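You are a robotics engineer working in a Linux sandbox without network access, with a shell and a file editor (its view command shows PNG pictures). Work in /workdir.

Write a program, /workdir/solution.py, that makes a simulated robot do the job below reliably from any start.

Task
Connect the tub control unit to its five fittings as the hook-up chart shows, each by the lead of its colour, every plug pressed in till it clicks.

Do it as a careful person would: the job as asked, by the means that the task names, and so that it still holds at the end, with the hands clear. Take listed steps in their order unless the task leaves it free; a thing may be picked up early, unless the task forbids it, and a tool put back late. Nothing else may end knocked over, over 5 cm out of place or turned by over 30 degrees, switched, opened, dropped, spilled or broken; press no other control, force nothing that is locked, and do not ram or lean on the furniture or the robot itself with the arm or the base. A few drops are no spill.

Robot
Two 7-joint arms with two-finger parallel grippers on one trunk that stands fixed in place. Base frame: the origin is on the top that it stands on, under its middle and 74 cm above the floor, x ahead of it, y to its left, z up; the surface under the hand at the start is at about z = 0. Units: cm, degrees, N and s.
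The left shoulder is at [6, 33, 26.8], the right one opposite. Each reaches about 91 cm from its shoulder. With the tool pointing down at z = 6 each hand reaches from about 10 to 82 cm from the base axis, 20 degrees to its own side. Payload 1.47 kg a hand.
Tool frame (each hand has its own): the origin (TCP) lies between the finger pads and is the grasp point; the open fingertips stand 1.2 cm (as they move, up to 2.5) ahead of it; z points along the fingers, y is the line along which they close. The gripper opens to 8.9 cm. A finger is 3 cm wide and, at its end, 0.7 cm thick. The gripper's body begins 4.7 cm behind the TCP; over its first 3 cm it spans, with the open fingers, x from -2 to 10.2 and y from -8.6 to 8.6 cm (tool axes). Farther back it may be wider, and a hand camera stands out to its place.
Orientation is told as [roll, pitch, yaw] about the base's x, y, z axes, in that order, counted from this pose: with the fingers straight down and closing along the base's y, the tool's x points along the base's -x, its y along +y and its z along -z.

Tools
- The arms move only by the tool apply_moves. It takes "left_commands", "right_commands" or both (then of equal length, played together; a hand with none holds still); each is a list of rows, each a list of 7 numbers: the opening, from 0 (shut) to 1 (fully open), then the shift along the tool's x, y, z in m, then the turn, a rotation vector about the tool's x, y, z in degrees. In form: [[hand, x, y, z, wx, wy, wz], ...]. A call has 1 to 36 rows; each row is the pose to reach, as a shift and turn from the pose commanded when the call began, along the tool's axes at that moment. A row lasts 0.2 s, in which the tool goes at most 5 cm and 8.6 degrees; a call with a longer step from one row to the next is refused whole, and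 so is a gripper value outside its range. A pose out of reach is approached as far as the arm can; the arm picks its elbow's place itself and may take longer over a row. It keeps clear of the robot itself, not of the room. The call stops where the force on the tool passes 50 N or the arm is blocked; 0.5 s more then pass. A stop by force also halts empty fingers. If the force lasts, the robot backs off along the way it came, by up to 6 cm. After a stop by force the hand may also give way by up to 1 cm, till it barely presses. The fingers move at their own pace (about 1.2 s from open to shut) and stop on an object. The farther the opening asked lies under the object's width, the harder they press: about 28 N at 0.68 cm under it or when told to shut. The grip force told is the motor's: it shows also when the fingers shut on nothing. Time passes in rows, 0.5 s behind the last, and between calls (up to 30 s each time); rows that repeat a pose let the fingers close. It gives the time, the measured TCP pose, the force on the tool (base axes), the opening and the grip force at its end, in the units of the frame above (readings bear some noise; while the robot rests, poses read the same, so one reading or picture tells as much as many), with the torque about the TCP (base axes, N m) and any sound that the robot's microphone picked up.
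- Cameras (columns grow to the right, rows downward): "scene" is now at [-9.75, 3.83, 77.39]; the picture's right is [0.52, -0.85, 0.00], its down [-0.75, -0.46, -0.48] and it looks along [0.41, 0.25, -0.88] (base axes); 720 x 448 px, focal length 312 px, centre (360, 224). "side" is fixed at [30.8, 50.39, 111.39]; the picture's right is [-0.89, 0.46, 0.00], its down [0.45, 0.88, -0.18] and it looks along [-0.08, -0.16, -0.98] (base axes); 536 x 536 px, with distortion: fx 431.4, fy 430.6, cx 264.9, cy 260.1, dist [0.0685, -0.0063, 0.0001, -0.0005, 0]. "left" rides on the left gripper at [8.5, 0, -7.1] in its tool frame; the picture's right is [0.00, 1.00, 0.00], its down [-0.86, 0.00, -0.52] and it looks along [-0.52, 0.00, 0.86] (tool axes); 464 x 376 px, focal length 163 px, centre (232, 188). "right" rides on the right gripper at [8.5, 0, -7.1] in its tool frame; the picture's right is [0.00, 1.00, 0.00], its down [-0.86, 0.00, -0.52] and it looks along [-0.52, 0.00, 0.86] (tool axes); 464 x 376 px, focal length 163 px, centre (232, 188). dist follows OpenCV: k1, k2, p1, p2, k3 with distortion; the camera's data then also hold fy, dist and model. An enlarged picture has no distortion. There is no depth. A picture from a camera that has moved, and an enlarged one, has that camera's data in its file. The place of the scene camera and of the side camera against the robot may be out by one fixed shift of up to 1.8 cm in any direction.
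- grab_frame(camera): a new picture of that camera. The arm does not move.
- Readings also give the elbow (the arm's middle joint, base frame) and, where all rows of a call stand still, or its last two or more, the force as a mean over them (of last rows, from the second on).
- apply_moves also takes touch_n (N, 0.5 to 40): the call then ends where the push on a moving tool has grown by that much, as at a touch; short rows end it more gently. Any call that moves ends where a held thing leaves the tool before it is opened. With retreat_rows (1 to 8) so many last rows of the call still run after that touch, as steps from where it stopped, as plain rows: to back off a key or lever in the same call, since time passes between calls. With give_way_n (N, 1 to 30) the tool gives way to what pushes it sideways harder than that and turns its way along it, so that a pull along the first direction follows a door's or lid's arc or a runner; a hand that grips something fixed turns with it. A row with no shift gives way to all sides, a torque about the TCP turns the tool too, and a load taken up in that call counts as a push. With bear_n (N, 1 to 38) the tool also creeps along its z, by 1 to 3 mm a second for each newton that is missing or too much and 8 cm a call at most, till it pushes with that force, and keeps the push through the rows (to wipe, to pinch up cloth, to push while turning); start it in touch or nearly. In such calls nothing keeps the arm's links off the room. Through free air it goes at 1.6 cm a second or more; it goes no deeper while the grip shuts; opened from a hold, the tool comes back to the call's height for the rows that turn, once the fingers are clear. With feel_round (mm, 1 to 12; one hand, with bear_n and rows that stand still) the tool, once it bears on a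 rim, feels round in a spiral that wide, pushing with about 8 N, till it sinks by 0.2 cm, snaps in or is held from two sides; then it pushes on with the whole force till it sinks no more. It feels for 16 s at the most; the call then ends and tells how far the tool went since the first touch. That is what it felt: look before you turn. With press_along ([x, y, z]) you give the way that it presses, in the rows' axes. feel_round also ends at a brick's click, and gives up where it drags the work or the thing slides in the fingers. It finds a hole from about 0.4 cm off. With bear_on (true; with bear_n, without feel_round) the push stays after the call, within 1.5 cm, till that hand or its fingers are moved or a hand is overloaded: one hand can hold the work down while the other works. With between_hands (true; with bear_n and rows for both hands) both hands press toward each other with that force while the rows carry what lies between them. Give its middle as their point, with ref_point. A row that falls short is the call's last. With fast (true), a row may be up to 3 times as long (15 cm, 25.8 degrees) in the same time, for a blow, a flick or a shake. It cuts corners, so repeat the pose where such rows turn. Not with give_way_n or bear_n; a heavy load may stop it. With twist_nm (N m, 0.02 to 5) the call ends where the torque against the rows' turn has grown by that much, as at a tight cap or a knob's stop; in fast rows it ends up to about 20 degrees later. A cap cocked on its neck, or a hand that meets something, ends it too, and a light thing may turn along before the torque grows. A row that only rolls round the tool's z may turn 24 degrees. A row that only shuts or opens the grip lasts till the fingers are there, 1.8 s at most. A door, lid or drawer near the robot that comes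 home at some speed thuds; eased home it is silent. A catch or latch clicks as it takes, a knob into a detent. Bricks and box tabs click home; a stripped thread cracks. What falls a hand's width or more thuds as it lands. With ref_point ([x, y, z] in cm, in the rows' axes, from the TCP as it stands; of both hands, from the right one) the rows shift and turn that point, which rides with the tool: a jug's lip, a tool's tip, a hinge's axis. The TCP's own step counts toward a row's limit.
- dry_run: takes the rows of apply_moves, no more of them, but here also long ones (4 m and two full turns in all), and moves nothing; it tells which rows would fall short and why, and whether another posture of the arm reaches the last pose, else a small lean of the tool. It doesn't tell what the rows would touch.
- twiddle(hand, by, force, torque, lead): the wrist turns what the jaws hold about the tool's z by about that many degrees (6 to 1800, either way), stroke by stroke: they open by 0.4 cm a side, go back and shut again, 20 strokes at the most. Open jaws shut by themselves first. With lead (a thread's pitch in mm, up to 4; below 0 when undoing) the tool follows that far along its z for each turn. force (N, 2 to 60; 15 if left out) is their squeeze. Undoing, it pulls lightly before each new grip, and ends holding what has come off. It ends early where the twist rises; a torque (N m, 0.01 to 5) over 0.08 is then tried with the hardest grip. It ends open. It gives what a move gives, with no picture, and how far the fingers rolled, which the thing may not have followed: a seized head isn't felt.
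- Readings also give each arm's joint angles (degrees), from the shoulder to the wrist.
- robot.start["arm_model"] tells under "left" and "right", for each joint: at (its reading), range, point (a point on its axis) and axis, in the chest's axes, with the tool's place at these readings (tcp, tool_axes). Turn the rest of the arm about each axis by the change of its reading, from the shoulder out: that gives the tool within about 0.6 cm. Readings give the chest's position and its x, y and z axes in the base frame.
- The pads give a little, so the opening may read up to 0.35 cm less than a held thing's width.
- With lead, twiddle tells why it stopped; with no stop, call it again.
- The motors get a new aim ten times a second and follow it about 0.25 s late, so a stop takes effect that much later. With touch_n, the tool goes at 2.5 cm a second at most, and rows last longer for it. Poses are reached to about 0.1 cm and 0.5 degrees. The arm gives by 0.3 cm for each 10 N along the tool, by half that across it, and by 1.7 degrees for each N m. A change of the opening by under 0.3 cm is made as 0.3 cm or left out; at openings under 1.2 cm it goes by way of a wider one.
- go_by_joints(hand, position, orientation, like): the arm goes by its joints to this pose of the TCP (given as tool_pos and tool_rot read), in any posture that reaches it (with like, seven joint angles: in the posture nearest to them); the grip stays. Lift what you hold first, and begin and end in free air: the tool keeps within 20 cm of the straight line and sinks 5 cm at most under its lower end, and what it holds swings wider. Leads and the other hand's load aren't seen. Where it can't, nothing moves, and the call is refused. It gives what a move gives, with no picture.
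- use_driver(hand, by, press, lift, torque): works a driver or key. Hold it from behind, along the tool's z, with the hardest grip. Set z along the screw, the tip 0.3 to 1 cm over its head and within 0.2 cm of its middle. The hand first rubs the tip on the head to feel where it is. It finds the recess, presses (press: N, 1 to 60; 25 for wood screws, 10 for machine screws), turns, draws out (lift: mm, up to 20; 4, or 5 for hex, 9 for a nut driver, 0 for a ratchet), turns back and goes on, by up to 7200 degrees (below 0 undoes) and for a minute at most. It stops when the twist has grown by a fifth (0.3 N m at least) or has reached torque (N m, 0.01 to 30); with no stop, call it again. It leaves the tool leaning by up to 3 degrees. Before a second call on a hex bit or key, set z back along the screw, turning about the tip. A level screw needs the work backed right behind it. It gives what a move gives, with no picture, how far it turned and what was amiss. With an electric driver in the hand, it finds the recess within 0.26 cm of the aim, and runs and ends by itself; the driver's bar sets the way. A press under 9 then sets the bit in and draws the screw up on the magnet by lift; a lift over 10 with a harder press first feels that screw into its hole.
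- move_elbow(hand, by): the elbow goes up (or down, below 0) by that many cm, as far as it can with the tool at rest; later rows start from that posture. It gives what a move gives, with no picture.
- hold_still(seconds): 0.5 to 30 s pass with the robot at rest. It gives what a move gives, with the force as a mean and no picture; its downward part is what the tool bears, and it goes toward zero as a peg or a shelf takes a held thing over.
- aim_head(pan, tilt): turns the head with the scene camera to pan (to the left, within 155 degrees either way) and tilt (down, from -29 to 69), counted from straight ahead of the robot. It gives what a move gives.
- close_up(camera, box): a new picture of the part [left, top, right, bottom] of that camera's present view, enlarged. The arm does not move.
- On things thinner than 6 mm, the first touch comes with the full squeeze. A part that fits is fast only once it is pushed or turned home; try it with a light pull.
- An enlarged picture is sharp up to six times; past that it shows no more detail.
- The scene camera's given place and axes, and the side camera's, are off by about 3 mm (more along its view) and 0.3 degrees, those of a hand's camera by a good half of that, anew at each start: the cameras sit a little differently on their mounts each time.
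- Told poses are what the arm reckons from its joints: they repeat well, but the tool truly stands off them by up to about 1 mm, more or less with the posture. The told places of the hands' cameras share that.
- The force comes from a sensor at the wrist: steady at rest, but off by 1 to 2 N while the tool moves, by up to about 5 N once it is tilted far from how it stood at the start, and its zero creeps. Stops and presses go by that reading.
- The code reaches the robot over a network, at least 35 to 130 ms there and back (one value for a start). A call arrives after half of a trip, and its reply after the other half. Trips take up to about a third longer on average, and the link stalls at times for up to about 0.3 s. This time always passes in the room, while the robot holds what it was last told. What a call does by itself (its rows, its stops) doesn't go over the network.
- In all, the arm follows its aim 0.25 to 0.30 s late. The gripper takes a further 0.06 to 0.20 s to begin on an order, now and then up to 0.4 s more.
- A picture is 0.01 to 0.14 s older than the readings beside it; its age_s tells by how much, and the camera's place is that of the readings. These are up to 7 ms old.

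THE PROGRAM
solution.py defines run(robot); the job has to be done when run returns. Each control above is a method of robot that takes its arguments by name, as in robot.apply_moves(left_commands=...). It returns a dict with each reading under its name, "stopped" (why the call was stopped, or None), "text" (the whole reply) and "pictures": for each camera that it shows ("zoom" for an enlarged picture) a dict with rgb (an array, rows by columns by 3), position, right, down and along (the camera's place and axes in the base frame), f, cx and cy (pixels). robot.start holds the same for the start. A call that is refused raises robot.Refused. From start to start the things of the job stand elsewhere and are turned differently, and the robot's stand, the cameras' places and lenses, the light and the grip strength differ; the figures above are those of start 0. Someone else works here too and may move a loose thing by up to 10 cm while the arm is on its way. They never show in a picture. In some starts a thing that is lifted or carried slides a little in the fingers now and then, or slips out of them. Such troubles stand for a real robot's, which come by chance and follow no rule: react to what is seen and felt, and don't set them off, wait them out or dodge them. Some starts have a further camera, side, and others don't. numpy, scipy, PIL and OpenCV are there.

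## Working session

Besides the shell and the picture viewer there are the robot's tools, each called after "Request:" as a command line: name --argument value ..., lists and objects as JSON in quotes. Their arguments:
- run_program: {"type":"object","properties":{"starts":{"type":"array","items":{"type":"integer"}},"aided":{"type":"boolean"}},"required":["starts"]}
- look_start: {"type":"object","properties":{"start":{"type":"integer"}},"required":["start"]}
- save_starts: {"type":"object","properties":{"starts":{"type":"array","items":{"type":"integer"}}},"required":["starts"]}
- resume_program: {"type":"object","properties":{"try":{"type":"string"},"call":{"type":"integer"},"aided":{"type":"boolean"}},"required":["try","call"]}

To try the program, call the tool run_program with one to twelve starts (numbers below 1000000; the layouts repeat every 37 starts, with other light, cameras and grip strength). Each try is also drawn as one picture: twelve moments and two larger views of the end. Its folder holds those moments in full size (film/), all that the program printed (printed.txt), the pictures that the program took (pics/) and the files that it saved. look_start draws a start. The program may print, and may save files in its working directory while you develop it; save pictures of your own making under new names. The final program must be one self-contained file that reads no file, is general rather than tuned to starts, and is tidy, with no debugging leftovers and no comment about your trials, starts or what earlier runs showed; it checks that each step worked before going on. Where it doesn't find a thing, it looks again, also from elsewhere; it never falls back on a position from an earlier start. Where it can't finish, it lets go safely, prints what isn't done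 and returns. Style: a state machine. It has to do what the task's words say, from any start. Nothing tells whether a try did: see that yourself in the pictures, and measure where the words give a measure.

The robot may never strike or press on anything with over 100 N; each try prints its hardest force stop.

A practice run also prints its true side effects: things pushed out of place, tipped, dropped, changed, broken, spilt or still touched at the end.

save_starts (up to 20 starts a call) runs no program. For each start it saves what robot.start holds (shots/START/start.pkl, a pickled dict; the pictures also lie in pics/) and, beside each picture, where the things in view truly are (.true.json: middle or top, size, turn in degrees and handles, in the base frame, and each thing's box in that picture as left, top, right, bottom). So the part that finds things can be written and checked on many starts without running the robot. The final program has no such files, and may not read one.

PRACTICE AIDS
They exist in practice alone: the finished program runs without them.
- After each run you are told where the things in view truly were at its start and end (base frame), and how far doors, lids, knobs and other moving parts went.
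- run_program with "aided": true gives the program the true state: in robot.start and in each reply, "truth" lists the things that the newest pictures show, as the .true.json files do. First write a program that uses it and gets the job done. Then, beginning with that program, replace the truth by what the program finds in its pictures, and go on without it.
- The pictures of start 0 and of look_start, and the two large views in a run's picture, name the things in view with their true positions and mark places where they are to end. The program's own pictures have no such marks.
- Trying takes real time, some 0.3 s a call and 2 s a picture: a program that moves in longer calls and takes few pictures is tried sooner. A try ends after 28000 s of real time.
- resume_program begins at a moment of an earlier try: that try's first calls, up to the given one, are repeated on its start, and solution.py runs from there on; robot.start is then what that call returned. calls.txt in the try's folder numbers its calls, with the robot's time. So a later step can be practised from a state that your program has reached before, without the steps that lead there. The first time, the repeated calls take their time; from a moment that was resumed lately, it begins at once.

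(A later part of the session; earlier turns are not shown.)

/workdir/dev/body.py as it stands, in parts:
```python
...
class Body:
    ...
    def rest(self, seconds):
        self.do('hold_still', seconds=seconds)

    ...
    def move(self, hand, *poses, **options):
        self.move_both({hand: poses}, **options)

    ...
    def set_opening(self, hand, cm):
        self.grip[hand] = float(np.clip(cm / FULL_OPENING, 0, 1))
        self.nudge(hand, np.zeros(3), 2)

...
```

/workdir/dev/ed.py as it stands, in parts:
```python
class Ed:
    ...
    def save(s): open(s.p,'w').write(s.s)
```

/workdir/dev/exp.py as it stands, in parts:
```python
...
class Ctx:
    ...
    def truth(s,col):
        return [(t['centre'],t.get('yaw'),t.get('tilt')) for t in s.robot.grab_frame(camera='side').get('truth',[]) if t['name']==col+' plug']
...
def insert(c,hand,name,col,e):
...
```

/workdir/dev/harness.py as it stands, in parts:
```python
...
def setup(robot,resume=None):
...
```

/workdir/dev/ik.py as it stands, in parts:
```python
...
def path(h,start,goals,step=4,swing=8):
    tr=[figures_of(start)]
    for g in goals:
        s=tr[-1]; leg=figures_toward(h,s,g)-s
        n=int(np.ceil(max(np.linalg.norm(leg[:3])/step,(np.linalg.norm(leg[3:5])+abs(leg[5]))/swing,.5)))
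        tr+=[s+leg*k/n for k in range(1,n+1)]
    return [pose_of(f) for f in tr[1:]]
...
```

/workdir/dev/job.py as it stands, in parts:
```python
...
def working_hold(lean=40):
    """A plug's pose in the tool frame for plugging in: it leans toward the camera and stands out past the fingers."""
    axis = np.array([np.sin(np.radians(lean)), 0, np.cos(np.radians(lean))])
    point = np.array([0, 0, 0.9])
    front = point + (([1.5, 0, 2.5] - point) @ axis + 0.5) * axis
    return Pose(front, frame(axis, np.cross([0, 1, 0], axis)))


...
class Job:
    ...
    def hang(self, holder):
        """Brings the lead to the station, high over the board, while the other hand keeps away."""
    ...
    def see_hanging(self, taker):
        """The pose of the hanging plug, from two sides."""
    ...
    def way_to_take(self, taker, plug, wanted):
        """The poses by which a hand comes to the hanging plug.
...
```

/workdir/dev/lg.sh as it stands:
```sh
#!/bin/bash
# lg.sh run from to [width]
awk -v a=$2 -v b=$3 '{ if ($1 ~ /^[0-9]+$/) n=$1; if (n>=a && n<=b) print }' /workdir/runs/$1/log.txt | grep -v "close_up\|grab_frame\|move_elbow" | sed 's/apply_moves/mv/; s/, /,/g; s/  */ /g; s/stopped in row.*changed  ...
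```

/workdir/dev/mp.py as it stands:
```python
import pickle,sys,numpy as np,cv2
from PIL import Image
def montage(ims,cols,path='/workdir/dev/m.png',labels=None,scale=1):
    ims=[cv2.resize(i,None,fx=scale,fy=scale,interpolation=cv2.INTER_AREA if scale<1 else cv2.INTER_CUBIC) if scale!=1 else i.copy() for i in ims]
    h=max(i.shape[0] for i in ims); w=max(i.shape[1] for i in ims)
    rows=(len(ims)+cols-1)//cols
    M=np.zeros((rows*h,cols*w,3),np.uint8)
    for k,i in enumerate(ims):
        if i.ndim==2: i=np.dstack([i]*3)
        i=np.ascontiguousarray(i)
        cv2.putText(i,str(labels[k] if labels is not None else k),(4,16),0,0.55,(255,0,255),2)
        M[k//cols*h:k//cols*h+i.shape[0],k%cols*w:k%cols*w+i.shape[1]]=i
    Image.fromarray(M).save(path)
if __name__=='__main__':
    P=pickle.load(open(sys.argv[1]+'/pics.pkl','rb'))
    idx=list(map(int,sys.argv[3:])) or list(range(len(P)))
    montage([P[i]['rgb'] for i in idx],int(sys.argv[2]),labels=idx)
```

```bash
cd /workdir; python3 dev/press.py 029 030 | grep -E " (gre|ora) " | cut -c1-200 | awk '{print}' | sort -k2,3 -s | head -110
```

```text
start1   fit gre 1.9:-2 2.0:4 1.7:6 1.4:6 1.3:10 1.2:15 1.1:19/6 0.7:17 0.6:17 0.3:17 0.2:17* 0.2:8/5 0.2:5/5 0.2:3/5
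start8   fit gre 1.7:0 1.7:4 1.3:6 1.1:7 1.0:11 0.9:15/5 0.9:17/5 0.7:16 0.5:15 0.3:15 0.1:15 -0.1:15* -0.1:8 -0.1:5/6
start2   fit gre 1.8:-2 1.8:3 1.5:4 1.2:4 1.1:8 1.0:11 0.7:12 0.5:13 0.3:13 0.1:13 0.1:14* 0.1:8 0.1:4/5
start3   fit gre 1.8:-1 1.8:3 1.5:4 1.2:4 1.1:9 0.8:11/4 0.7:11 0.5:11 0.3:11 0.2:11 -0.0:11* -0.0:5 -0.0:4
start5   fit gre 1.8:-0 1.8:5 1.5:6 1.2:5 1.1:10 1.1:15 1.0:19/5 0.5:15 0.3:16 0.1:16 -0.0:16* -0.0:9 -0.0:6/5 -0.0:2/5
start6   fit gre 1.8:0 1.8:4 1.4:4 1.2:7 1.1:10 1.0:14/4 0.5:11 0.3:11 0.1:11* 0.1:6 0.1:4
start9   fit gre 1.6:-3 1.6:3/4 1.3:3 1.1:4 1.0:7 0.9:10 0.7:11 0.6:10 0.4:10 0.2:11 0.1:11 -0.1:11* -0.1:5 -0.1:4
start1   fit ora 1.7:-3 1.7:5 1.3:4 1.1:9 0.9:13 0.9:17/6 0.7:11 0.5:12 0.2:11 0.0:11* 0.0:5
start8   fit ora 2.8:0 1.7:4R 1.7:7 1.4:6 1.2:9 1.1:14/4 1.0:19/5 0.9:22/5 0.6:15 0.4:15 0.1:15 -0.1:16* -0.1:7 -0.1:5
start2   fit ora 2.8:-0 2.5:-0 2.2:0 1.9:2 1.8:6 1.4:5 1.2:8 1.1:14/4 1.0:18/5 0.8:16 0.6:17 0.4:17 0.3:18 0.0:17* 0.0:7/4 0.0:5 0.0:0/5
start3   fit ora 2.9:0 1.2:4R 1.2:7 1.1:12 0.8:15/4 0.7:14 0.5:15 0.3:14 0.1:15* 0.1:5
start5   fit ora 2.7:0 2.6:0 2.2:0 1.9:2 1.7:6 1.2:4 1.1:8 1.0:13 0.9:15 0.7:13 0.6:15 0.3:14 0.1:14 -0.1:15* -0.1:8 -0.1:4
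start6   fit ora 1.9:-0 1.9:6 1.5:6 1.3:6 1.2:12 1.1:17/5 1.0:22/5 0.4:16 0.3:16 0.0:16* 0.0:7 0.0:4/4
start9   fit ora 1.7:-2 1.7:4 1.3:3 1.0:5 0.8:9 0.8:12 0.6:11 0.4:10 0.2:10 0.0:11 -0.1:11* -0.2:5
start1   por gre 2.3:-1 2.2:12 2.2:23 2.0:30 1.3:16 1.0:17 0.6:14 0.3:13 0.1:13* 0.1:0
start8   por gre 1.0:-3 1.0:8 0.9:9 0.7:9 0.5:9 0.3:9 0.0:9* 0.0:0
start2   por gre 1.8:-4 1.7:5 1.4:6 1.1:11 1.0:22 0.6:18 0.4:18 0.2:17 -0.0:17* -0.0:1
start3   por gre 2.8:0 1.0:3R 1.0:11 0.6:10 0.4:9 0.1:10 -0.0:9* -0.0:4
start3   por gre 2.9:0 1.1:3R 1.0:11 0.6:9 0.4:9 0.3:9 0.0:10* 0.1:3
start5   por gre 1.8:-1 1.8:7 1.3:5 1.1:10 1.0:17 0.7:15 0.5:14 0.3:15 0.1:15* 0.1:1
start6   por gre 3.0:1 2.1:7R 2.1:15 2.1:26/5 2.0:39/5 0.9:7 0.7:12 0.5:11 0.3:11 0.1:11 -0.1:10* -0.1:-2
start9   por gre 2.9:1 1.2:5R 1.1:12 1.0:20 0.9:25/4 0.5:19 0.3:18 0.1:17 -0.1:19* -0.0:-0
start1   por ora 1.9:-1 1.6:3 1.2:4 1.1:9 0.7:12 0.6:12 0.3:11 0.1:11 -0.0:12* -0.0:4
start8   por ora 1.8:-2 1.7:5 1.4:6 1.1:9 1.1:21 0.6:15 0.4:14 0.2:14 -0.0:14* -0.0:2
start2   por ora 1.8:-3 1.7:3 1.4:4 1.2:10 0.8:13 0.6:11 0.4:11 0.2:11* 0.2:-1
start3   por ora 2.8:0 1.1:4R 1.0:12 0.6:14 0.5:13 0.3:12 0.0:12* 0.0:-0
start5   por ora 2.9:1 1.3:4R 1.2:13 1.1:20 0.7:19 0.5:18 0.2:18 0.1:18* 0.1:1
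start6   por ora 2.8:0 2.7:2 2.4:1 2.0:0 1.8:4 1.4:5 1.2:8 1.0:13 0.9:24 0.4:11 0.2:10 -0.0:11* -0.0:-1
start9   por ora 1.7:-2 1.5:3 1.2:3 0.9:9 0.8:11 0.6:9 0.3:9 0.1:9 -0.1:10* -0.1:1
start14  fit gre 1.7:-3 1.8:3 1.4:3 1.1:5 1.0:8 0.8:9 0.6:9 0.4:10 0.2:9 0.1:9* 0.0:5 0.0:2
start15  fit gre 2.0:-1 2.0:4 1.6:4 1.4:4 1.3:9/4 1.2:12/4 0.8:12 0.7:12 0.5:12 0.4:13 0.2:14* 0.2:9 0.2:5 0.2:2
start17  fit gre 2.0:-0 2.0:5 1.6:6 1.3:5 1.3:9 1.1:14/4 1.1:18/5 0.6:15 0.4:15 0.2:15* 0.2:7 0.2:4/4
start22  fit gre 1.9:-1 1.8:6/5 1.5:5 1.2:5 1.1:9 1.0:13/5 0.9:17/4 0.9:19 0.5:17 0.4:17 0.2:16 0.0:17* 0.0:9/4 0.0:5/6
start24  fit gre 1.1:0 1.1:4 1.0:8 0.8:10 0.7:9 0.5:9 0.3:9 0.1:9 -0.0:9* -0.0:5
start27  fit gre 1.8:-1 1.9:5 1.6:5 1.3:6 1.2:10 1.1:13/4 0.7:14 0.6:13 0.4:13 0.2:13* 0.2:6 0.2:4
start33  fit gre 2.7:-0 2.6:1 2.3:0 2.0:2 1.8:5 1.4:4 1.2:7 1.1:12 0.9:14 0.7:13 0.5:13 0.3:13 0.2:13 0.0:14* 0.0:9 0.0:5
start36  fit gre 1.6:-3 1.6:3 1.3:4 1.1:8 0.9:9 0.7:9 0.5:10 0.3:9 0.1:9* 0.1:6 0.1:3
start16  fit gre 2.4:-0 2.1:0 1.9:3 1.7:6 1.2:4 1.1:7 1.0:11 0.9:16/4 0.9:17 0.4:13 0.2:13 0.0:13* 0.0:5/5 0.0:4
start18  fit gre 2.9:1 2.0:7R 2.0:6 1.9:11/4 1.9:16/5 1.9:22/7 1.9:27/6 1.8:31/7 0.8:17 0.5:18 0.3:17 0.1:17 -0.1:17* -0.1:10 -0.1:5/6 -0.1:3/5
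start29  fit gre 1.1:-0 1.1:5 1.0:8 0.7:9 0.6:9 0.4:9 0.2:10 0.0:10* 0.0:5 0.0:3
start34  fit gre 1.9:-1 1.9:5/4 1.7:9/5 1.3:5 1.1:9 1.1:14/4 1.0:17/4 0.6:17 0.4:16 0.2:16 0.1:16* 0.0:10 0.0:6/5 0.0:2/6
start35  fit gre 1.8:-1 1.8:4 1.5:4 1.2:6 1.1:10/4 1.0:15/5 0.6:12 0.5:12 0.3:12 0.1:12* 0.1:7 0.1:4
start36  fit gre 1.7:-3 1.8:3 1.3:3 1.1:8 1.0:10 0.7:9 0.6:9 0.3:9 0.2:9 0.0:9* -0.0:6 -0.0:4
start14  fit ora 1.8:-1 1.7:3 1.4:3 1.2:7 1.0:11 0.8:9 0.5:9 0.3:9 0.1:9* 0.1:5
start15  fit ora 1.9:-1 1.9:5 1.5:4 1.2:6 1.1:11 1.0:15 0.5:11 0.4:12 0.2:11 0.0:12* 0.0:6 0.0:3
start17  fit ora 1.8:-3 1.7:3 1.5:4 1.3:6 1.1:11 0.8:12 0.7:12 0.5:12 0.3:12 0.1:12* 0.1:7 0.1:3
start22  fit ora 1.8:1 1.8:7 1.4:5 1.2:7 1.1:14/4 1.0:20/6 0.7:18 0.5:16 0.3:17 0.1:16 -0.1:17* -0.1:7 -0.1:3/5
start24  fit ora 2.8:1 0.9:6R 0.9:6 0.9:7 0.8:10 0.6:9 0.4:9 0.3:10 0.0:10 -0.1:10* -0.1:5
start27  fit ora 1.7:-3 1.7:4 1.4:4 1.2:7 1.0:10/4 0.9:11 0.7:11 0.6:11 0.3:11 0.2:11* 0.2:4
start33  fit ora 1.1:-1 1.1:5 1.0:9 0.8:10 0.7:11 0.5:11 0.3:11 0.3:13 0.0:12* 0.0:6 0.0:4
start36  fit ora 2.8:0 2.6:0 2.2:0 2.0:2 1.7:4 1.3:3 1.2:8 1.0:12 0.8:10 0.6:10 0.4:10 0.2:10* 0.2:4
start11  fit ora 1.8:-1 1.8:6 1.5:6 1.2:6 1.1:11 1.0:16/5 1.0:18 0.7:16 0.5:17 0.4:18 0.3:18 -0.0:18* -0.0:6/6 -0.0:4/5
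start16  fit ora 1.6:-3 1.6:3 1.3:4 1.1:6 0.9:10 0.9:12 0.7:12 0.5:12 0.3:13 0.2:13 -0.0:13* -0.0:6 -0.0:3/5
start18  fit ora 2.9:0 2.8:8R 2.8:11/4 2.8:16/6 2.8:6 2.8:3 4.0:-0 3.9:-0 3.6:-0 2.8:1 2.5:8R 2.5:15 2.4:4 3.9:-0 3.9:-0 3.6:0 2.4:1 2.4:10 2.4:15 1.7:8R 1.5:14 1.3:15 1.0:16/4 0.7:16/6 0.5:15/7 0.2:1
start18  fit ora 2.9:1 2.4:8R 2.3:11 2.2:14 2.2:7 2.2:4 3.6:-0 3.6:0 3.3:0 2.2:1 2.2:9 2.0:12 0.9:8R 0.7:10 0.4:11 0.3:11 0.1:11 -0.1:11 -0.3:10 -0.4:11 -0.4:16 -0.4:20 -0.4:25/4 -0.4:30/5 -0.4:34/6 -
start29  fit ora 1.8:-0 1.8:6 1.3:4 1.1:6 1.0:12 0.7:12 0.5:11 0.3:11 0.1:11 -0.1:11* -0.1:5 -0.1:4
start34  fit ora 1.6:-5 1.7:6 1.4:5 1.1:6 1.0:11 0.8:15 0.7:15 0.5:15 0.3:15 0.1:15 -0.0:15* -0.0:6 -0.0:4
start35  fit ora 1.7:-4 1.7:5 1.4:5 1.2:7 1.0:13/5 0.7:14 0.6:14 0.4:14 0.2:14 0.0:14* 0.0:6 0.0:2/4
start36  fit ora 2.2:0 1.9:3 1.6:4 1.3:3 1.0:9 0.9:11 0.7:11 0.5:11 0.3:10 0.1:11 -0.0:11* -0.0:1
start14  por gre 2.8:0 1.2:4R 1.1:13 1.0:21 0.6:21 0.4:19 0.2:19 -0.0:19* -0.0:0
start15  por gre 1.9:-0 1.6:3 1.3:3 1.1:11 0.8:12 0.5:11 0.3:10 0.1:10* 0.1:3
start17  por gre 1.9:-0 1.7:6 1.3:5 1.2:10 1.0:19 0.6:15 0.4:16 0.2:16 -0.0:17* -0.0:1
start22  por gre 2.8:0 2.7:1 2.5:1 2.1:1 1.9:4 1.5:6 1.2:7 1.0:17 0.8:18 0.5:18 0.3:17 0.1:14* 0.1:1
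start24  por gre 1.7:-3 1.5:1 1.2:4 1.0:8 0.7:9 0.4:9 0.2:6 0.0:9* 0.1:0
start27  por gre 1.9:-3 1.7:5 1.4:4 1.2:10 0.9:16 0.8:16 0.5:16 0.4:17 0.3:17 0.0:18* 0.0:0
start33  por gre 1.9:-1 1.8:8 1.4:5 1.2:11 1.0:18 0.8:18 0.6:16 0.4:16 0.2:16 -0.0:16* 0.0:-0
start36  por gre 1.7:-4 1.6:4 1.2:5 1.0:12 0.8:12 0.6:12 0.5:12 0.2:12 0.1:12* 0.1:2
start11  por gre 1.9:0 1.7:5 1.4:5 1.1:9 0.9:17 0.7:15 0.5:15 0.3:15 0.1:15* 0.1:1
start11  por gre 1.9:-3 1.7:5 1.3:5 1.1:11 0.9:13 0.7:14 0.5:15 0.4:20 0.3:26 0.3:31 0.2:37 -0.0:34 -0.1:39 -0.5:32 -0.4:3/4 4.1:0 8.5:0
start11  por gre 2.4:1 2.1:1 1.8:5 1.4:4 1.1:10 0.9:14 0.7:14 0.5:14 0.4:16 0.3:21 0.3:28 0.3:32 0.1:40 -0.3:30 -0.3:37 -0.6:34 -0.5:1/5 4.2:0 8.6:0
start11  por gre 2.8:0 2.6:-0 2.3:1 1.9:2 1.6:5 1.3:5 1.1:11 0.8:14 0.6:14 0.4:14 0.3:19 0.3:24 0.2:33 0.2:39 -0.1:33 -0.2:40 -0.5:32 -0.5:4 4.1:0 8.6:0
start11  por gre 1.7:-3 1.6:5 1.3:5 1.1:10 0.8:14 0.6:13 0.4:14 0.3:17 0.3:25 0.2:28 -0.0:30 -0.1:32 -0.4:31 -0.4:37 -0.5:39 -0.5:1/4 4.2:-0 8.6:0
start16  por gre 2.5:-0 2.3:1 1.9:3 1.6:3 1.3:4 1.0:11 0.7:10 0.5:10 0.3:10 0.1:10* 0.1:-0
start18  por gre 3.0:0 1.6:6R 1.5:7 1.2:11 1.1:20 0.6:17 0.4:16 0.2:15 0.0:16* 0.0:1
start29  por gre 1.8:-3 1.6:3 1.3:5 1.0:11 0.8:12 0.5:10 0.3:9 0.1:10* 0.1:1
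start34  por gre 1.8:-4 1.6:5 1.3:5 1.1:11 0.8:13 0.6:13 0.4:14 0.2:13 0.0:14* 0.0:1
start35  por gre 1.9:-2 1.8:7 1.4:5 1.2:10 1.0:17 0.7:17 0.5:17 0.3:16 0.1:16* 0.1:-0
start36  por gre 2.8:0 1.8:4R 1.8:13 1.8:29/6 1.0:13 1.0:21 0.7:14 0.5:15 0.3:14 0.1:15* 0.1:1
start14  por ora 3.0:1 1.1:5R 1.0:13 0.7:14 0.5:11 0.3:11 0.0:11* 0.1:2
start15  por ora 3.1:0 1.3:5R 1.3:12 1.1:20 0.7:18 0.5:18 0.4:18 0.1:17* 0.1:-0
start17  por ora 2.7:0 2.6:0 2.3:0 1.9:2 1.6:6 1.3:6 1.1:13 1.0:19 0.5:17 0.4:17 0.2:17 -0.0:17* -0.0:3
start22  por ora 1.8:-6 1.7:6 1.4:6 1.2:12 1.0:20 0.7:19 0.5:19 0.2:18 0.1:17* 0.1:3
start24  por ora 1.8:-2 1.7:6 1.4:6 1.1:11 1.0:18 0.6:16 0.4:17 0.3:17 0.1:17* 0.1:-0
start27  por ora 3.0:1 1.1:6R 1.1:13 0.7:14 0.5:12 0.3:12 0.1:12* 0.1:2
start33  por ora 3.0:1 2.8:8R 2.8:15 2.0:8R 1.7:0 1.4:3 1.0:5/4 0.9:4 0.7:6/5 0.5:5 0.3:8/6 0.1:8/6 -0.0:12/5 -0.0:19/4 -0.0:24 -0.2:27 -0.3:29 -0.4:31 -0.5:37 -0.5:42 -0.5:4 4.4:0 8.7:1
start33  por ora 1.8:-2 1.7:7 1.3:6 1.1:10 1.0:18 0.9:22 0.5:17 0.4:17 0.2:17 -0.1:17* -0.1:-0
start36  por ora 3.0:1 2.9:8R 2.8:15 0.1:7R 0.1:9 0.1:16 0.1:21 0.1:29 0.1:39 -0.3:33 -0.3:38 -0.5:35 -0.5:8 -0.5:18 -0.5:25 -0.5:33 -0.5:2 4.6:0 8.6:0
start36  por ora 2.9:1 1.1:4R 1.0:12 0.9:12 0.6:11 0.4:11 0.3:11 0.0:12* 0.0:0
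start16  por ora 1.8:-2 1.7:5 1.3:5 1.1:11 0.9:16 0.7:16 0.6:16 0.3:14 0.1:14* 0.1:1
start18  por ora 3.0:0 2.9:8R 2.9:15 2.9:0 4.2:0 3.8:0 3.5:0 2.9:1 2.2:8R 2.2:14 2.2:27/6 2.2:39/5 0.8:2 0.6:4 0.6:8 0.5:12 0.5:19/4 0.0:13 -0.2:13 -0.2:19/4 -0.5:18 -0.6:19 -0.6:2 4.1:0 8.7:0
start18  por ora 1.7:-3 1.6:5 1.2:5 1.0:11 0.9:17 0.6:15 0.4:15 0.2:14 -0.0:14* -0.0:-0
start18  por ora 2.9:0 2.8:7R 2.8:13 2.8:4 3.8:0 3.6:-1 3.4:-0 2.8:1 2.6:7R 2.6:13 2.6:2 3.9:-0 3.6:0 3.4:0 2.6:1 -0.2:5R 3.8:-0 3.8:-1 8.4:-0
start29  por ora 1.9:-1 1.7:6 1.4:5 1.2:10 1.0:19 0.6:16 0.4:15 0.2:15 0.0:16* -0.0:1
start34  por ora 3.0:0 1.1:4R 1.1:12 0.8:14 0.6:13 0.4:12 0.2:13* 0.2:-0
start35  por ora 3.0:0 1.1:3R 1.0:11 0.6:9 0.4:10 0.2:9 0.0:9* 0.0:2
start36  por ora 2.0:-1 1.8:4 1.4:4 1.3:9 1.0:11 0.8:12 0.6:11 0.4:12 0.2:12* 0.2:2
```

```bash
cd /workdir; grep -h "went since" runs/029*/log.txt runs/030*/log.txt | wc -l; for r in runs/029* runs/030*; do awk -v r=${r##*/} '/# \[/{st=$5" "$6} /went since/{s=$0; sub(/.*first touch: /,"",s); print r,$1,st,s}' $r/log.txt; done | sort -k3,4 -s | cut -c1-120; cat dev/holds.py
```

```text
81
029_start1 224 plug_fitting blue [0.15, 0.07, -0.36] stopped in row 10 (right hand): it sank and bears again, or is held
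029_start14 222 plug_fitting blue [0.19, -0.1, -0.58] stopped in row 10 (right hand): it sank and bears again, or is hel
029_start27 220 plug_fitting blue [0.21, 0.0, -0.52]
030_start18 271 plug_fitting blue [0.14, -0.77, -0.72] stopped in row 10 (right hand): it sank and bears again, or is he
030_start5 255 plug_fitting blue [0.25, 0.01, -0.53] heard: snap stopped in row 10 (right hand): it sank and bears again
030_start6 239 plug_fitting blue [0.13, -0.11, -0.59] heard: snap stopped in row 10 (right hand): it sank and bears agai
030_start9 233 plug_fitting blue [0.16, 0.04, -0.41] stopped in row 10 (right hand): it sank and bears again, or is held
030_start18 872 plug_fitting green [1.05, -0.27, -0.58] stopped in row 10 (right hand): it sank and bears again, or is h
029_start24 343 plug_fitting orange [0.89, -0.28, -1.62] stopped in row 10 (right hand): it sank and bears again, or is 
029_start8 323 plug_fitting orange [0.4, 0.01, -0.9] stopped in row 10 (right hand): it sank and bears again, or is held
030_start18 461 plug_fitting orange [-0.06, 0.57, -0.14]
030_start18 472 plug_fitting orange [-0.28, -0.5, -0.49]
030_start18 483 plug_fitting orange [-0.06, -0.57, -0.77]
030_start18 570 plug_fitting orange [-0.15, -0.59, -0.58]
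030_start18 583 plug_fitting orange [-0.19, 0.14, -1.33]
030_start3 385 plug_fitting orange [0.27, 0.01, -0.59] stopped in row 10 (right hand): it sank and bears again, or is he
029_start17 109 plug_fitting red [0.1, -0.17, -0.32] stopped in row 10 (right hand): it sank and bears again, or is held
029_start27 107 plug_fitting red [0.16, -0.34, -0.04] stopped in row 10 (right hand): it sank and bears again, or is hel
029_start36 108 plug_fitting red [0.31, -0.12, -0.64] heard: snap stopped in row 10 (right hand): it sank and bears agai
030_start18 106 plug_fitting red [-0.1, 0.6, -0.56] stopped in row 10 (right hand): it sank and bears again, or is held 
030_start35 109 plug_fitting red [0.24, -0.13, -0.64] heard: snap stopped in row 10 (right hand): it sank and bears agai
030_start9 114 plug_fitting red [-0.08, -0.09, -0.38]
029_start1 634 plug_fitting yellow [0.29, 0.03, -0.28] stopped in row 10 (right hand): it sank and bears again, or is he
029_start14 550 plug_fitting yellow [0.07, -0.2, -0.1] stopped in row 10 (right hand): it sank and bears again, or is he
029_start17 548 plug_fitting yellow [0.27, -0.08, -0.63] heard: snap stopped in row 10 (right hand): it sank and bears a
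029_start27 530 plug_fitting yellow [0.1, -0.12, -0.21] stopped in row 10 (right hand): it sank and bears again, or is h
029_start36 905 plug_fitting yellow [0.06, -0.29, 0.02] stops so far: 1, the hardest at 68 N stopped in row 10 (right ha
030_start18 979 plug_fitting yellow [0.12, -0.15, -0.08] stopped in row 10 (right hand): it sank and bears again, or is 
030_start29 538 plug_fitting yellow [0.04, -0.48, -0.33]
030_start3 656 plug_fitting yellow [-0.03, -0.27, -0.33]
030_start35 700 plug_fitting yellow [0.23, -0.08, -0.69] heard: snap stopped in row 10 (right hand): it sank and bears a
030_start36 532 plug_fitting yellow [0.17, -0.03, -0.22] stopped in row 10 (right hand): it sank and bears again, or is 
030_start5 592 plug_fitting yellow [0.26, -0.31, -0.2] stopped in row 10 (right hand): it sank and bears again, or is he
030_start6 562 plug_fitting yellow [-0.17, -0.02, -0.63] stopped in row 10 (right hand): it sank and bears again, or is 
030_start9 646 plug_fitting yellow [0.26, -0.27, -0.45] stopped in row 10 (right hand): it sank and bears again, or is h
029_start15 199 plug_port blue [0.17, -0.08, -0.37] stopped in row 10 (left hand): it sank and bears again, or is held f
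029_start17 205 plug_port blue [0.27, -0.12, -0.35] stopped in row 10 (left hand): it sank and bears again, or is held f
030_start18 252 plug_port blue [-0.15, -0.03, -0.92] stopped in row 10 (left hand): it sank and bears again, or is held 
030_start29 203 plug_port blue [0.59, 0.01, -0.48] stopped in row 10 (left hand): it sank and bears again, or is held fr
030_start35 197 plug_port blue [0.1, 0.03, -0.31] stopped in row 10 (left hand): it sank and bears again, or is held fro
030_start36 195 plug_port blue [0.25, -0.1, -0.38] stopped in row 10 (left hand): it sank and bears again, or is held fr
030_start5 236 plug_port blue [0.18, 0.06, -0.45] stopped in row 10 (left hand): it sank and bears again, or is held fro
030_start9 211 plug_port blue [0.34, -0.16, -0.34] stopped in row 10 (left hand): it sank and bears again, or is held fr
029_start1 414 plug_port green [-0.43, 0.14, -0.42]
029_start1 418 plug_port green [-0.08, -0.49, -0.38]
029_start14 408 plug_port green [0.42, -0.03, -0.64] stopped in row 10 (left hand): it sank and bears again, or is held 
030_start11 522 plug_port green [0.6, -0.29, -0.61]
030_start18 850 plug_port green [0.06, 0.11, -1.5] stopped in row 10 (left hand): it sank and bears again, or is held fr
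030_start3 466 plug_port green [0.37, 0.0, -0.69] stopped in row 10 (left hand): it sank and bears again, or is held fro
030_start3 528 plug_port green [0.37, 0.06, -0.7] stopped in row 10 (left hand): it sank and bears again, or is held fro
030_start36 402 plug_port green [0.52, 0.06, -0.92] stopped in row 10 (left hand): it sank and bears again, or is held f
030_start6 418 plug_port green [0.57, -0.04, -0.76] stopped in row 10 (left hand): it sank and bears again, or is held f
030_start9 515 plug_port green [0.28, 0.0, -0.58] stopped in row 10 (left hand): it sank and bears again, or is held fro
029_start14 308 plug_port orange [1.0, -0.2, -1.61] stopped in row 10 (left hand): it sank and bears again, or is held f
029_start15 301 plug_port orange [0.95, -0.14, -1.51] stopped in row 10 (left hand): it sank and bears again, or is held
029_start27 304 plug_port orange [0.98, -0.15, -1.62] stopped in row 10 (left hand): it sank and bears again, or is held
029_start33 313 plug_port orange [-0.13, -0.55, -0.25]
029_start33 316 plug_port orange [-0.05, -0.45, -0.86]
029_start36 297 plug_port orange [-0.45, 0.24, -0.37]
029_start36 300 plug_port orange [-0.18, 0.01, -3.13] stopped in row 10 (left hand): it sank and bears again, or is held
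029_start36 369 plug_port orange [0.38, 0.03, -0.7] stops so far: 1, the hardest at 68 N stopped in row 10 (left hand): 
030_start18 360 plug_port orange [0.03, 0.65, -0.05]
030_start18 369 plug_port orange [0.79, -0.16, -0.4] stopped in row 10 (left hand): it sank and bears again, or is held 
030_start18 546 plug_port orange [-0.11, -0.04, -0.31] stopped in row 10 (left hand): it sank and bears again, or is hel
030_start18 726 plug_port orange [-0.31, 0.49, -0.31]
030_start18 735 plug_port orange [0.21, -0.66, -0.1]
030_start18 744 plug_port orange [0.51, -0.41, -2.86] stopped in row 10 (left hand): it sank and bears again, or is held
030_start3 364 plug_port orange [0.35, 0.0, -0.68] stopped in row 10 (left hand): it sank and bears again, or is held fr
030_start34 312 plug_port orange [0.78, -0.05, -1.52] stopped in row 10 (left hand): it sank and bears again, or is held
030_start35 417 plug_port orange [0.35, -0.04, -0.73] stopped in row 10 (left hand): it sank and bears again, or is held
030_start5 327 plug_port orange [0.29, 0.02, -0.65] stopped in row 10 (left hand): it sank and bears again, or is held f
029_start15 89 plug_port red [-0.02, 0.14, -0.25]
029_start17 89 plug_port red [0.04, -0.12, -0.2] stopped in row 10 (left hand): it sank and bears again, or is held from
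030_start18 88 plug_port red [0.81, -0.15, -0.18] stopped in row 10 (left hand): it sank and bears again, or is held fro
030_start29 89 plug_port red [0.25, -0.11, -0.44]
030_start3 147 plug_port red [0.22, 0.13, -0.33] stopped in row 10 (left hand): it sank and bears again, or is held from
030_start35 89 plug_port red [0.23, 0.03, -0.14] stopped in row 10 (left hand): it sank and bears again, or is held from
030_start6 89 plug_port red [0.19, 0.01, -0.27] stopped in row 10 (left hand): it sank and bears again, or is held from 
030_start29 515 plug_port yellow [0.16, -0.06, -0.4] stopped in row 10 (left hand): it sank and bears again, or is held 
030_start35 681 plug_port yellow [0.26, -0.06, -0.26] stopped in row 10 (left hand): it sank and bears again, or is held
030_start5 573 plug_port yellow [0.27, 0.14, -0.31] stopped in row 10 (left hand): it sank and bears again, or is held f
import re,sys,glob,numpy as np,collections
R=collections.defaultdict(list)
for r in sorted(sum((glob.glob('/workdir/runs/'+a+'*') for a in sys.argv[1:]),[])):
    grp=[];st=None
    for l in open(r+'/log.txt'):
        m=re.match(r'\s+# \[.*\] (\w+) ?(\w*)',l)
        if m: st=m[1]; k=0
        m=re.search(r'check_hold (\w+) q(\S+) .* d \[(.*?)\] \[(.*?)\] TRUE-mine \[(.*?)\] yaw \S+ tilt (\S+) \(mine (\d+)',l)
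        if m:
            k+=1
            if k%3==1 and float(m[2])>0.8:
                d,rot,e=[np.array(x.split(),float) for x in m.group(3,4,5)]
                R[(m[1],st,k if st=='plug_port' else 0)].append((d[0],d[0]+e[0],e[0],rot[1]))
for k,v in sorted(R.items()):
    v=np.array(v); print(k,len(v),'seen %.2f±%.2f true %.2f±%.2f (min %.2f max %.2f) err %.2f±%.2f rot %.1f±%.1f'%(v[:,0].mean(),v[:,0].std(),v[:,1].mean(),v[:,1].std(),v[:,1].min(),v[:,1].max(),v[:,2].mean(),v[:,2].std(),v[:,3].mean(),v[:,3].std()))
```

```bash
cd /workdir; python3 dev/holds.py 028 029 030; for s in 029_start33 029_start36; do grep -E "^\s+# (\[|fit.*orange)" runs/$s/log.txt | grep -A12 "let_hang orange" | cut -c1-190 | awk 'NR<=4 || /plug_port/ || (++k%3==1)' | head -12; done
```

```text
('blue', 'plug_fitting', 0) 19 seen -0.07±0.15 true 0.02±0.05 (min -0.05 max 0.11) err 0.08±0.14 rot 3.0±4.0
('blue', 'plug_port', 1) 22 seen -0.01±0.20 true 0.02±0.07 (min -0.05 max 0.18) err 0.03±0.20 rot 7.2±6.0
('blue', 'plug_port', 4) 20 seen -0.01±0.03 true -0.01±0.03 (min -0.07 max 0.06) err 0.00±0.04 rot 0.0±0.0
('blue', 'take', 0) 44 seen -0.03±0.10 true 0.00±0.06 (min -0.11 max 0.14) err 0.04±0.10 rot -0.5±2.0
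('green', 'plug_fitting', 0) 20 seen -0.09±0.18 true -0.00±0.11 (min -0.30 max 0.18) err 0.09±0.23 rot 1.4±4.1
('green', 'plug_port', 1) 30 seen -0.15±0.17 true 0.02±0.09 (min -0.11 max 0.26) err 0.17±0.17 rot -0.7±3.3
('green', 'plug_port', 4) 28 seen -0.12±0.16 true -0.05±0.14 (min -0.57 max 0.12) err 0.07±0.10 rot 2.0±2.3
('green', 'plug_port', 7) 4 seen -0.18±0.07 true -0.10±0.07 (min -0.17 max 0.01) err 0.08±0.03 rot -0.2±0.4
('green', 'take', 0) 52 seen -0.19±0.26 true -0.03±0.10 (min -0.50 max 0.14) err 0.16±0.31 rot 1.1±1.7
('green', 'unplug', 0) 1 seen -0.20±0.00 true -0.17±0.00 (min -0.17 max -0.17) err 0.03±0.00 rot 2.0±0.0
('orange', 'plug_fitting', 0) 22 seen -0.13±0.18 true 0.00±0.12 (min -0.30 max 0.37) err 0.14±0.11 rot -0.5±3.6
('orange', 'plug_port', 1) 27 seen -0.24±0.18 true -0.02±0.10 (min -0.37 max 0.15) err 0.22±0.19 rot 0.4±1.8
('orange', 'plug_port', 4) 27 seen -0.23±0.35 true -0.09±0.18 (min -0.57 max 0.24) err 0.14±0.25 rot 0.4±3.1
('orange', 'plug_port', 7) 2 seen -1.05±0.21 true -0.85±0.22 (min -1.07 max -0.64) err 0.20±0.01 rot -2.5±2.5
('orange', 'take', 0) 50 seen -0.35±0.17 true -0.09±0.17 (min -0.89 max 0.11) err 0.26±0.16 rot 1.3±1.2
('red', 'plug_fitting', 0) 20 seen -0.09±0.19 true 0.00±0.08 (min -0.16 max 0.13) err 0.09±0.20 rot -1.4±1.6
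('red', 'plug_port', 1) 21 seen -0.11±0.21 true -0.00±0.06 (min -0.12 max 0.09) err 0.11±0.22 rot 0.9±1.7
('red', 'plug_port', 4) 21 seen -0.09±0.08 true 0.00±0.06 (min -0.13 max 0.11) err 0.10±0.08 rot -1.4±2.8
('red', 'take', 0) 43 seen -0.24±0.15 true 0.01±0.06 (min -0.12 max 0.12) err 0.25±0.16 rot 0.3±1.5
('red', 'unplug', 0) 1 seen -0.14±0.00 true 0.02±0.00 (min 0.02 max 0.02) err 0.16±0.00 rot 1.0±0.0
('yellow', 'plug_fitting', 0) 22 seen -0.34±0.18 true -0.00±0.08 (min -0.23 max 0.19) err 0.33±0.19 rot -0.1±1.3
('yellow', 'plug_port', 1) 23 seen -0.16±0.22 true 0.02±0.09 (min -0.24 max 0.18) err 0.18±0.22 rot 1.2±1.0
('yellow', 'plug_port', 4) 23 seen -0.24±0.15 true 0.01±0.07 (min -0.15 max 0.12) err 0.25±0.14 rot -0.1±1.4
('yellow', 'take', 0) 46 seen 0.10±1.68 true 0.07±0.40 (min -0.12 max 2.72) err -0.03±1.29 rot 2.6±6.1
('yellow', 'unplug', 0) 1 seen -0.53±0.00 true -0.11±0.00 (min -0.11 max -0.11) err 0.42±0.00 rot 0.0±0.0
   # [277 t477 r1291] let_hang orange
   # [283 t501 r1360] take orange
   # fit 57 see_hanging orange q0.89 mid [36.28 -6.29 14.27] ax [-0.2   0.14 -0.97] wide -84 d [-0.06  0.13 -0.3 ] [11.  1. 17.] TRUE-mine [-0.01  0.03 -0.  ] yaw -166.0 tilt 15 (mine 14)
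   # fit 59 check_hold orange q0.90 mid [36.03 -6.01 14.3 ] ax [-0.19  0.13 -0.97] wide -135 d [-0.33  0.    0.04] [-0.  1.  0.] TRUE-mine [ 0.31 -0.02 -0.05] yaw -166.0 tilt 15 (mine 13)
   # fit 60 check_hold orange q0.73 mid [37.2  -7.19 14.39] ax [-0.18  0.15 -0.97] wide -135 d [1.26 0.02 0.55] [ 0.  1. -0.] TRUE-mine [-1.28 -0.02  0.42] yaw -166.0 tilt 15 (mine 13)
   # [298 t518 r1403] plug_port orange
   # fit 63 check_hold orange q0.65 mid [21.16  4.03 21.43] ax [-0.02  0.04 -1.  ] wide -150 d [1.22 0.03 0.01] [ 0. -2. -0.] TRUE-mine [-1.12 -0.04  0.98] yaw 178.0 tilt 1 (mine 3)
   # fit 66 check_hold orange q0.90 mid [17.8  21.42 15.71] ax [ 0.22  0.01 -0.98] wide -120 d [-0.44 -0.01  0.96] [1. 0. 0.] TRUE-mine [ 0.09 -0.02  0.05] yaw 134.0 tilt 11 (mine 13)
   # [337 t603 r1739] let_hang orange
   # [354 t637 r1857] recover orange
   # fit 75 check_hold orange q0.91 mid [ 39.24 -13.91  16.68] ax [-0.11  0.42 -0.9 ] wide -35 d [-0.1  -0.04 -0.13] [-0.  2. -0.] TRUE-mine [0.04 0.06 0.07] yaw 80.0 tilt 24 (mine 26)
   # [375 t662 r1929] plug_port orange
   # [261 t468 r1338] let_hang orange
   # [267 t492 r1404] take orange
   # fit 57 see_hanging orange q0.82 mid [35.88 -5.8  14.56] ax [-0.27  0.26 -0.93] wide -96 d [-0.15  0.07 -0.33] [20.  7. 24.] TRUE-mine [-0.03 -0.06  0.05] yaw -161.0 tilt 22 (mine 22)
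   # fit 59 check_hold orange q0.93 mid [35.81 -5.68 14.56] ax [-0.26  0.24 -0.94] wide -135 d [-0.13 -0.04  0.04] [0. 1. 0.] TRUE-mine [ 0.11  0.08 -0.02] yaw -161.0 tilt 22 (mine 21)
   # fit 60 check_hold orange q0.62 mid [36.88 -6.78 14.98] ax [-0.32  0.29 -0.9 ] wide -135 d [ 1.14 -0.    0.07] [ 0. -4.  0.] TRUE-mine [-1.02  0.04  1.  ] yaw -161.0 tilt 22 (mine 25)
   # [282 t509 r1448] plug_port orange
   # fit 63 check_hold orange q0.69 mid [20.58  5.02 21.34] ax [-0.02  0.04 -1.  ] wide -150 d [0.15 0.02 0.21] [ 0. -2.  0.] TRUE-mine [-0.04  0.04  0.84] yaw -178.0 tilt 0 (mine 2)
   # fit 66 check_hold orange q0.72 mid [19.22 20.41 16.43] ax [ 0.22 -0.01 -0.97] wide -120 d [1.31 0.01 0.45] [-0.  0. -0.] TRUE-mine [-1.75 -0.01  0.62] yaw 127.0 tilt 12 (mine 13)
   # [317 t590 r1750] let_hang orange
   # [335 t624 r1867] recover orange
   # fit 75 check_hold orange q0.92 mid [ 39.27 -13.57  16.14] ax [-0.1   0.34 -0.94] wide -50 d [-0.16 -0.06  0.09] [-0.  1.  0.] TRUE-mine [ 0.21  0.09 -0.  ] yaw 71.0 tilt 20 (mine 21)
   # [354 t649 r1941] plug_port orange
```

```bash
cd /workdir; cat > dev/takes.py <<'E'
import re,sys,glob,numpy as np
A=lambda s:np.array(s.split(),float)
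for r in sorted(sum((glob.glob('/workdir/runs/'+a+'*') for a in sys.argv[1:]),[])):
    st=None
    for l in open(r+'/log.txt'):
        m=re.match(r'\s+# \[(\d+).*\] (\w+) ?(\w*)',l)
        if m: st=m[2]; k=0; n=m[1]; see=None
        if st!='take': continue
        m=re.match(r'\d+ apply_moves \S+ \| (\w) n\d+ p(\[.*?\]) F(\[.*?\])',l)
        if m: hand=m[1]; F=m[3]
        m=re.search(r'(see_hanging|check_hold) (\w+) q(\S+) mid \[(.*?)\] ax \[(.*?)\] wide (\S+) d \[(.*?)\] \[(.*?)\] TRUE-mine \[(.*?)\] yaw \S+ tilt (\S+) \(mine (\d+)',l)
        if not m: continue
        if m[1]=='see_hanging': see=m; continue
        k+=1
        if k==1 and see and float(m[3])>0.75:
            t=A(m[7])+A(m[9]); side=float(m[6])+90; ax=A(see[5])
            toward=ax[0]*np.cos(np.radians(side))+ax[1]*np.sin(np.radians(side))
            if abs(t[0])>0.17 or abs(t[2])>0.2: print(r[-11:].ljust(12),n,hand,m[2].ljust(6),'true',t.round(2),'rot',A(m[8])[1],'side',side,'tip toward side %.2f'%toward,'tilt',see[10],m[10],'seeerr',see[9],'q',see[3],'seen',A(m[7])[0])
E
python3 dev/takes.py 028 029 030
```

```text
/029_start1  473 l green  true [-0.5   0.11 -0.1 ] rot 1.0 side 70.0 tip toward side 0.56 tilt 62 61 seeerr -0.04 -0.1   0.01 q 0.91 seen 0.03
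029_start14  255 l orange true [-0.21  0.02  0.07] rot 5.0 side 55.0 tip toward side 0.10 tilt 5 6 seeerr 0.01 0.05 0.01 q 0.93 seen -0.36
029_start15  248 l orange true [-0.38  0.07  0.2 ] rot 2.0 side 55.0 tip toward side -0.01 tilt 4 4 seeerr 0.01 0.01 0.12 q 0.93 seen -0.76
029_start24  291 r orange true [-0.31 -0.02 -0.15] rot 2.0 side 0.0 tip toward side 0.11 tilt 19 20 seeerr -0.01 -0.09  0.02 q 0.89 seen -0.41
029_start27  251 l orange true [-0.28  0.04  0.1 ] rot 2.0 side 55.0 tip toward side -0.01 tilt 4 4 seeerr  0.01 -0.01  0.04 q 0.94 seen -0.53
029_start33  260 l orange true [-0.46  0.03  0.  ] rot 2.0 side 55.0 tip toward side -0.00 tilt 4 4 seeerr 0.07 0.05 0.06 q 0.93 seen -0.59
029_start36  244 l orange true [-0.44  0.07  0.04] rot 4.0 side 55.0 tip toward side -0.00 tilt 4 5 seeerr 0.07 0.04 0.03 q 0.94 seen -0.68
029_start36  587 r yellow true [ 2.72  0.01 -7.61] rot 42.0 side -45.0 tip toward side -0.06 tilt 6 5 seeerr  0.05 -0.04  0.06 q 0.88 seen 11.3
029_start36  609 r yellow true [ 0.03 -0.01 -0.86] rot 32.0 side -45.0 tip toward side -0.05 tilt 5 6 seeerr -0.04 -0.    0.06 q 0.87 seen 1.61
029_start36  807 r yellow true [ 0.03  0.05 -0.25] rot 17.0 side -45.0 tip toward side -0.21 tilt 16 16 seeerr  0.01  0.05 -0.   q 0.84 seen 0.83
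030_start11  293 l orange true [-0.18 -0.07  0.07] rot 2.0 side 55.0 tip toward side -0.04 tilt 4 4 seeerr -0.05  0.1   0.08 q 0.94 seen -0.22
030_start11  598 l green  true [-0.21 -0.05 -0.02] rot -1.0 side 100.0 tip toward side 0.11 tilt 49 50 seeerr 0.08 0.08 0.02 q 0.92 seen -0.35
030_start18  667 l orange true [-0.89 -0.05 -0.08] rot 2.0 side 85.0 tip toward side 0.36 tilt 53 53 seeerr  0.02  0.07 -0.02 q 0.91 seen -0.81
030_start18  695 r orange true [-0.18  0.01  0.07] rot 2.0 side -45.0 tip toward side -0.16 tilt 31 30 seeerr  0.03 -0.09 -0.05 q 0.91 seen -0.41
030_start34  257 l orange true [-0.18  0.    0.09] rot 1.0 side 55.0 tip toward side -0.03 tilt 4 4 seeerr 0.03 0.01 0.05 q 0.94 seen -0.4
030_start35  363 l orange true [-0.21 -0.05  0.07] rot 1.0 side 55.0 tip toward side -0.03 tilt 4 4 seeerr  0.03  0.04 -0.   q 0.94 seen -0.59
/030_start6  281 r orange true [-0.19  0.03  0.11] rot 3.0 side -45.0 tip toward side 0.04 tilt 14 14 seeerr -0.1   0.    0.14 q 0.91 seen -0.44
```

```bash
cd /workdir; ls runs/029_start33/ck | sort -n | tr '\n' ' '; dev/lg.sh 029_start33 246 277 200;  cat > solution.py <<'E'
import sys
sys.path.insert(0,'/workdir/dev')
from faults import *
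from mp import montage
def run(robot):
    J,P,D,state=setup(robot,'/workdir/runs/029_start33/ck/260.pkl')
    b=J.body
    P.aim_head(pan=-15,tilt=52)
    ims=[]
    def snap(tag):
        for c in ('scene','left'):
            r=P.close_up(camera=c,box=[260,100,460,300]) if c=='scene' else P.grab_frame(camera=c)
            ims.append(r['pictures']['zoom' if c=='scene' else c]['rgb'])
        T=P.truth if isinstance(P.truth,list) else P.truth['things']
        print(tag,[(t['centre'],t.get('tilt')) for t in T if t['name']=='orange plug' and t['centre'][2]<30])
    J.hang('right'); plug=J.see_hanging('left'); snap('seen')
    b.grip['left']=5/FULL_OPENING
    *near,grip=J.way_to_take('left',plug,working_hold(40))
    b.move('left',near[0]); snap('n0')
    b.move('left',near[1]); snap('n1')
    b.move('left',grip,step=1.5,settle=3); snap('grip')
    b.rest(1); snap('grip')
    b.set_opening('left',0); snap('shut')
    save('ims',ims)
E
```

```text
0.pkl 20.pkl 23.pkl 35.pkl 53.pkl 58.pkl 74.pkl 99.pkl 126.pkl 139.pkl 162.pkl 167.pkl 193.pkl 218.pkl 245.pkl 260.pkl 277.pkl 283.pkl 298.pkl 337.pkl 344.pkl 354.pkl 375.pkl 404.pkl 427.pkl 441.pkl 459.pkl 464.pkl 479.pkl 508.pkl 536.pkl 549.pkl 567.pkl 572.pkl 588.pkl 613.pkl 635.pkl 246 go_by_joints t427.2 | l n0 p[31.92,62.06,35.95] F[-0.7,0.0,1.0] w8.89 q[-47,-17,-1,113,0,84,42] 
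247 go_by_joints t430.4 | r n0 p[32.04,1.96,36.06] F[0.0,-0.4,-0.2] w2.81 q[48,-8,4,104,1,84,-37] 
248 mv t432.2 | r n2 p[32.03,1.99,36.04] F[0.0,-0.4,-0.4] w8.89 q[48,-8,4,104,1,84,-37] 
251 dry_run every row is in reach
252 mv t436.1 | r n12 p[35.06,0.36,34.83] F[0.1,-0.2,-0.5] w3.50 q[40,-7,8,105,1,82,50] 
253 mv t439.7 | r n15 p[37.44,-0.96,24.96] F[0.1,0.1,-0.5] w3.50 q[34,-5,11,119,1,66,117] 
255 mv t441.8 | r n7 p[45.08,1.47,15.04] F[0.1,-0.3,-0.3] w3.50 q[32,15,10,112,-3,54,116] 
 # fit 50 pick orange q0.93 mid [45.08 1.75 1. ] ax [-0.21 0.98 0.06] wide -168 d [-0.25 -0.09 0.24] [ 6. -3. -2.] TRUE-mine [ 0.26 -0.03 0.15] yaw 12.0 tilt 90 (mine 93)
257 mv t444.0 | r n6 p[45.15,1.66,5.96] F[0.3,0.0,-0.6] w3.50 q[32,23,9,117,-1,38,120] 
258 mv t446.2 | r n6 p[45.14,1.66,2.95] F[0.2,0.0,0.0] w3.50 q[33,27,8,118,-2,34,119] 
259 mv t447.8 | r n2 p[45.14,1.67,2.96] F[0.2,0.0,0.1] w1.48 q[33,27,8,118,-2,34,119] 
260 mv t454.2 | r n29 p[40.4,-2.48,44.98] F[0.2,-0.2,-0.5] w1.48 q[32,2,10,78,0,100,120] 
 # [260 t454 r1245] take orange
261 mv t459.0 | r n21 p[32.4,-10.21,46.75] F[0.1,-0.2,-0.5] w1.48 q[39,-22,10,101,-14,98,81] 
262 go_by_joints t462.2 | l n0 p[30.03,11.99,38.07] F[-0.5,-0.1,1.0] w8.89 q[38,-30,2,119,1,90,110] 
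263 mv t465.4 | l n13 p[36.98,-3.14,30.52] F[-0.4,-0.0,0.9] w8.89 q[44,-19,-3,136,42,41,109] 
268 mv t470.0 | l n15 p[45.13,-7.95,28.23] F[-0.6,-0.2,1.0] w8.89 q[39,24,-10,82,42,90,65] 
 # fit 52 see_hanging orange q0.93 mid [ 38.61 -15.26 15.66] ax [-0.05 0.03 -1. ] wide -117 d [-0.02 -0.07 -0.21] [-0. -4. -8.] TRUE-mine [0.07 0.05 0.06] yaw -140.0 tilt 4 (mine 4)
273 dry_run every row is in reach
274 mv t473.3 | l n7 p[41.3,-11.6,17.51] F[-0.6,-0.2,0.5] w5.02 q[44,23,-8,102,48,67,68] 
275 mv t475.1 | l n6 p[39.02,-14.82,17.55] F[-0.6,-0.4,0.5] w5.02 q[47,23,-6,102,49,64,71] 
276 mv t476.9 | l n2 p[39.11,-14.86,17.56] F[-0.6,-0.3,0.7] w1.48 q[47,24,-6,101,49,64,72] 
 # fit 54 check_hold orange q0.90 mid [ 38.31 -15.73 15.7 ] ax [-0.03 0.06 -1. ] wide -35 d [-0.59 -0.03 -0. ] [-0. 2. 0.] TRUE-mine [0.13 0.06 0. ] yaw -141.0 tilt 4 (mine 4)
 # fit 55 check_hold orange q0.79 mid [ 39.03 -14.77 16.07] ax [-0.05 0.04 -1. ] wide -35 d [ 0.61 -0.02 0.61] [0. 0. 0.] TRUE-mine [-1.04 0.05 0.37] yaw -141.0 tilt 4 (mine 4)
 # fit 56 check_hold orange q0.90 mid [ 38.3 -15.74 15.69] ax [-0.03 0.07 -1. ] wide -35 d [-0.6 -0.04 -1. ] [-0. 3. 0.] TRUE-mine [ 0.14 0.06 -0. ] yaw -141.0 tilt 4 (mine 4)
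 # [277 t477 r1291] let_hang orange
```

Request:
resume_program --try "029_start33" --call 260 --aided true

```text
start 33: the program ran to its end; ended at 483 s after 31 calls; force stops 0; side effects: ctl orange lead a is still touched; ctl orange lead b is still touched; ctl orange lead is still touched; picture: runs/033_start33/film.png
truly, at the start (base frame, cm): red lead middle [42.2, 68.0, 0.4]; red plug middle [41.7, 57.5, 0.8], turned -164.0 degrees; red plug middle [48.2, 59.4, 0.7], turned -164.0 degrees; blue lead middle [42.1, 58.4, 0.3]; blue plug middle [41.4, 47.8, 0.8], turned -165.0 degrees; blue plug middle [48.0, 49.6, 0.8], turned -165.0 degrees; yellow lead middle [11.8, 65.7, 0.3]; yellow plug middle [12.1, 55.2, 0.7], turned -159.0 degrees; yellow plug middle [18.5, 57.6, 0.7], turned -159.0 degrees; green lead middle [19.3, -7.1, 0.3]; green plug middle [15.2, 3.6, 0.8], turned 3.0 degrees; green plug middle [22.0, 4.0, 0.8], turned 3.0 degrees; orange lead middle [43.7, -8.6, 0.3]; orange plug middle [38.2, 1.4, 0.8], turned 12.0 degrees; orange plug middle [44.9, 2.8, 0.8], turned 12.0 degrees; hook-up chart middle [59.0, 22.6, 13.4], turned -87.0 degrees
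truly, at the end (base frame, cm): red lead middle [19.0, 43.1, 13.9]; red plug middle [29.7, 46.7, 11.4], turned -133.0 degrees; red plug middle [19.9, 34.4, 6.9], turned -46.0 degrees; blue lead middle [19.5, 36.9, 16.3]; blue plug middle [29.8, 37.7, 11.2], turned -180.0 degrees; blue plug middle [20.0, 38.8, 6.8], turned 0.0 degrees; yellow lead middle [11.8, 65.7, 0.3]; yellow plug middle [12.1, 55.2, 0.7], turned -159.0 degrees; yellow plug middle [18.5, 57.6, 0.7], turned -159.0 degrees; green lead middle [19.3, -7.1, 0.3]; green plug middle [15.2, 3.6, 0.8], turned 3.0 degrees; green plug middle [22.0, 4.0, 0.8], turned 3.0 degrees; orange lead middle [39.1, -14.1, 33.1]; orange plug middle [38.3, -15.8, 14.7], turned -142.0 degrees; orange plug middle [32.2, -10.0, 44.3], turned 55.0 degrees; hook-up chart middle [59.0, 22.6, 13.4], turned -87.0 degrees
seen [([38.6, -15.3, 14.7], 4)]
n0 [([38.6, -15.3, 14.7], 4)]
n1 [([38.6, -15.3, 14.7], 4)]
grip [([38.3, -15.7, 14.8], 4)]
grip [([38.2, -15.8, 14.8], 4)]
shut [([38.3, -15.8, 14.7], 4)]
```

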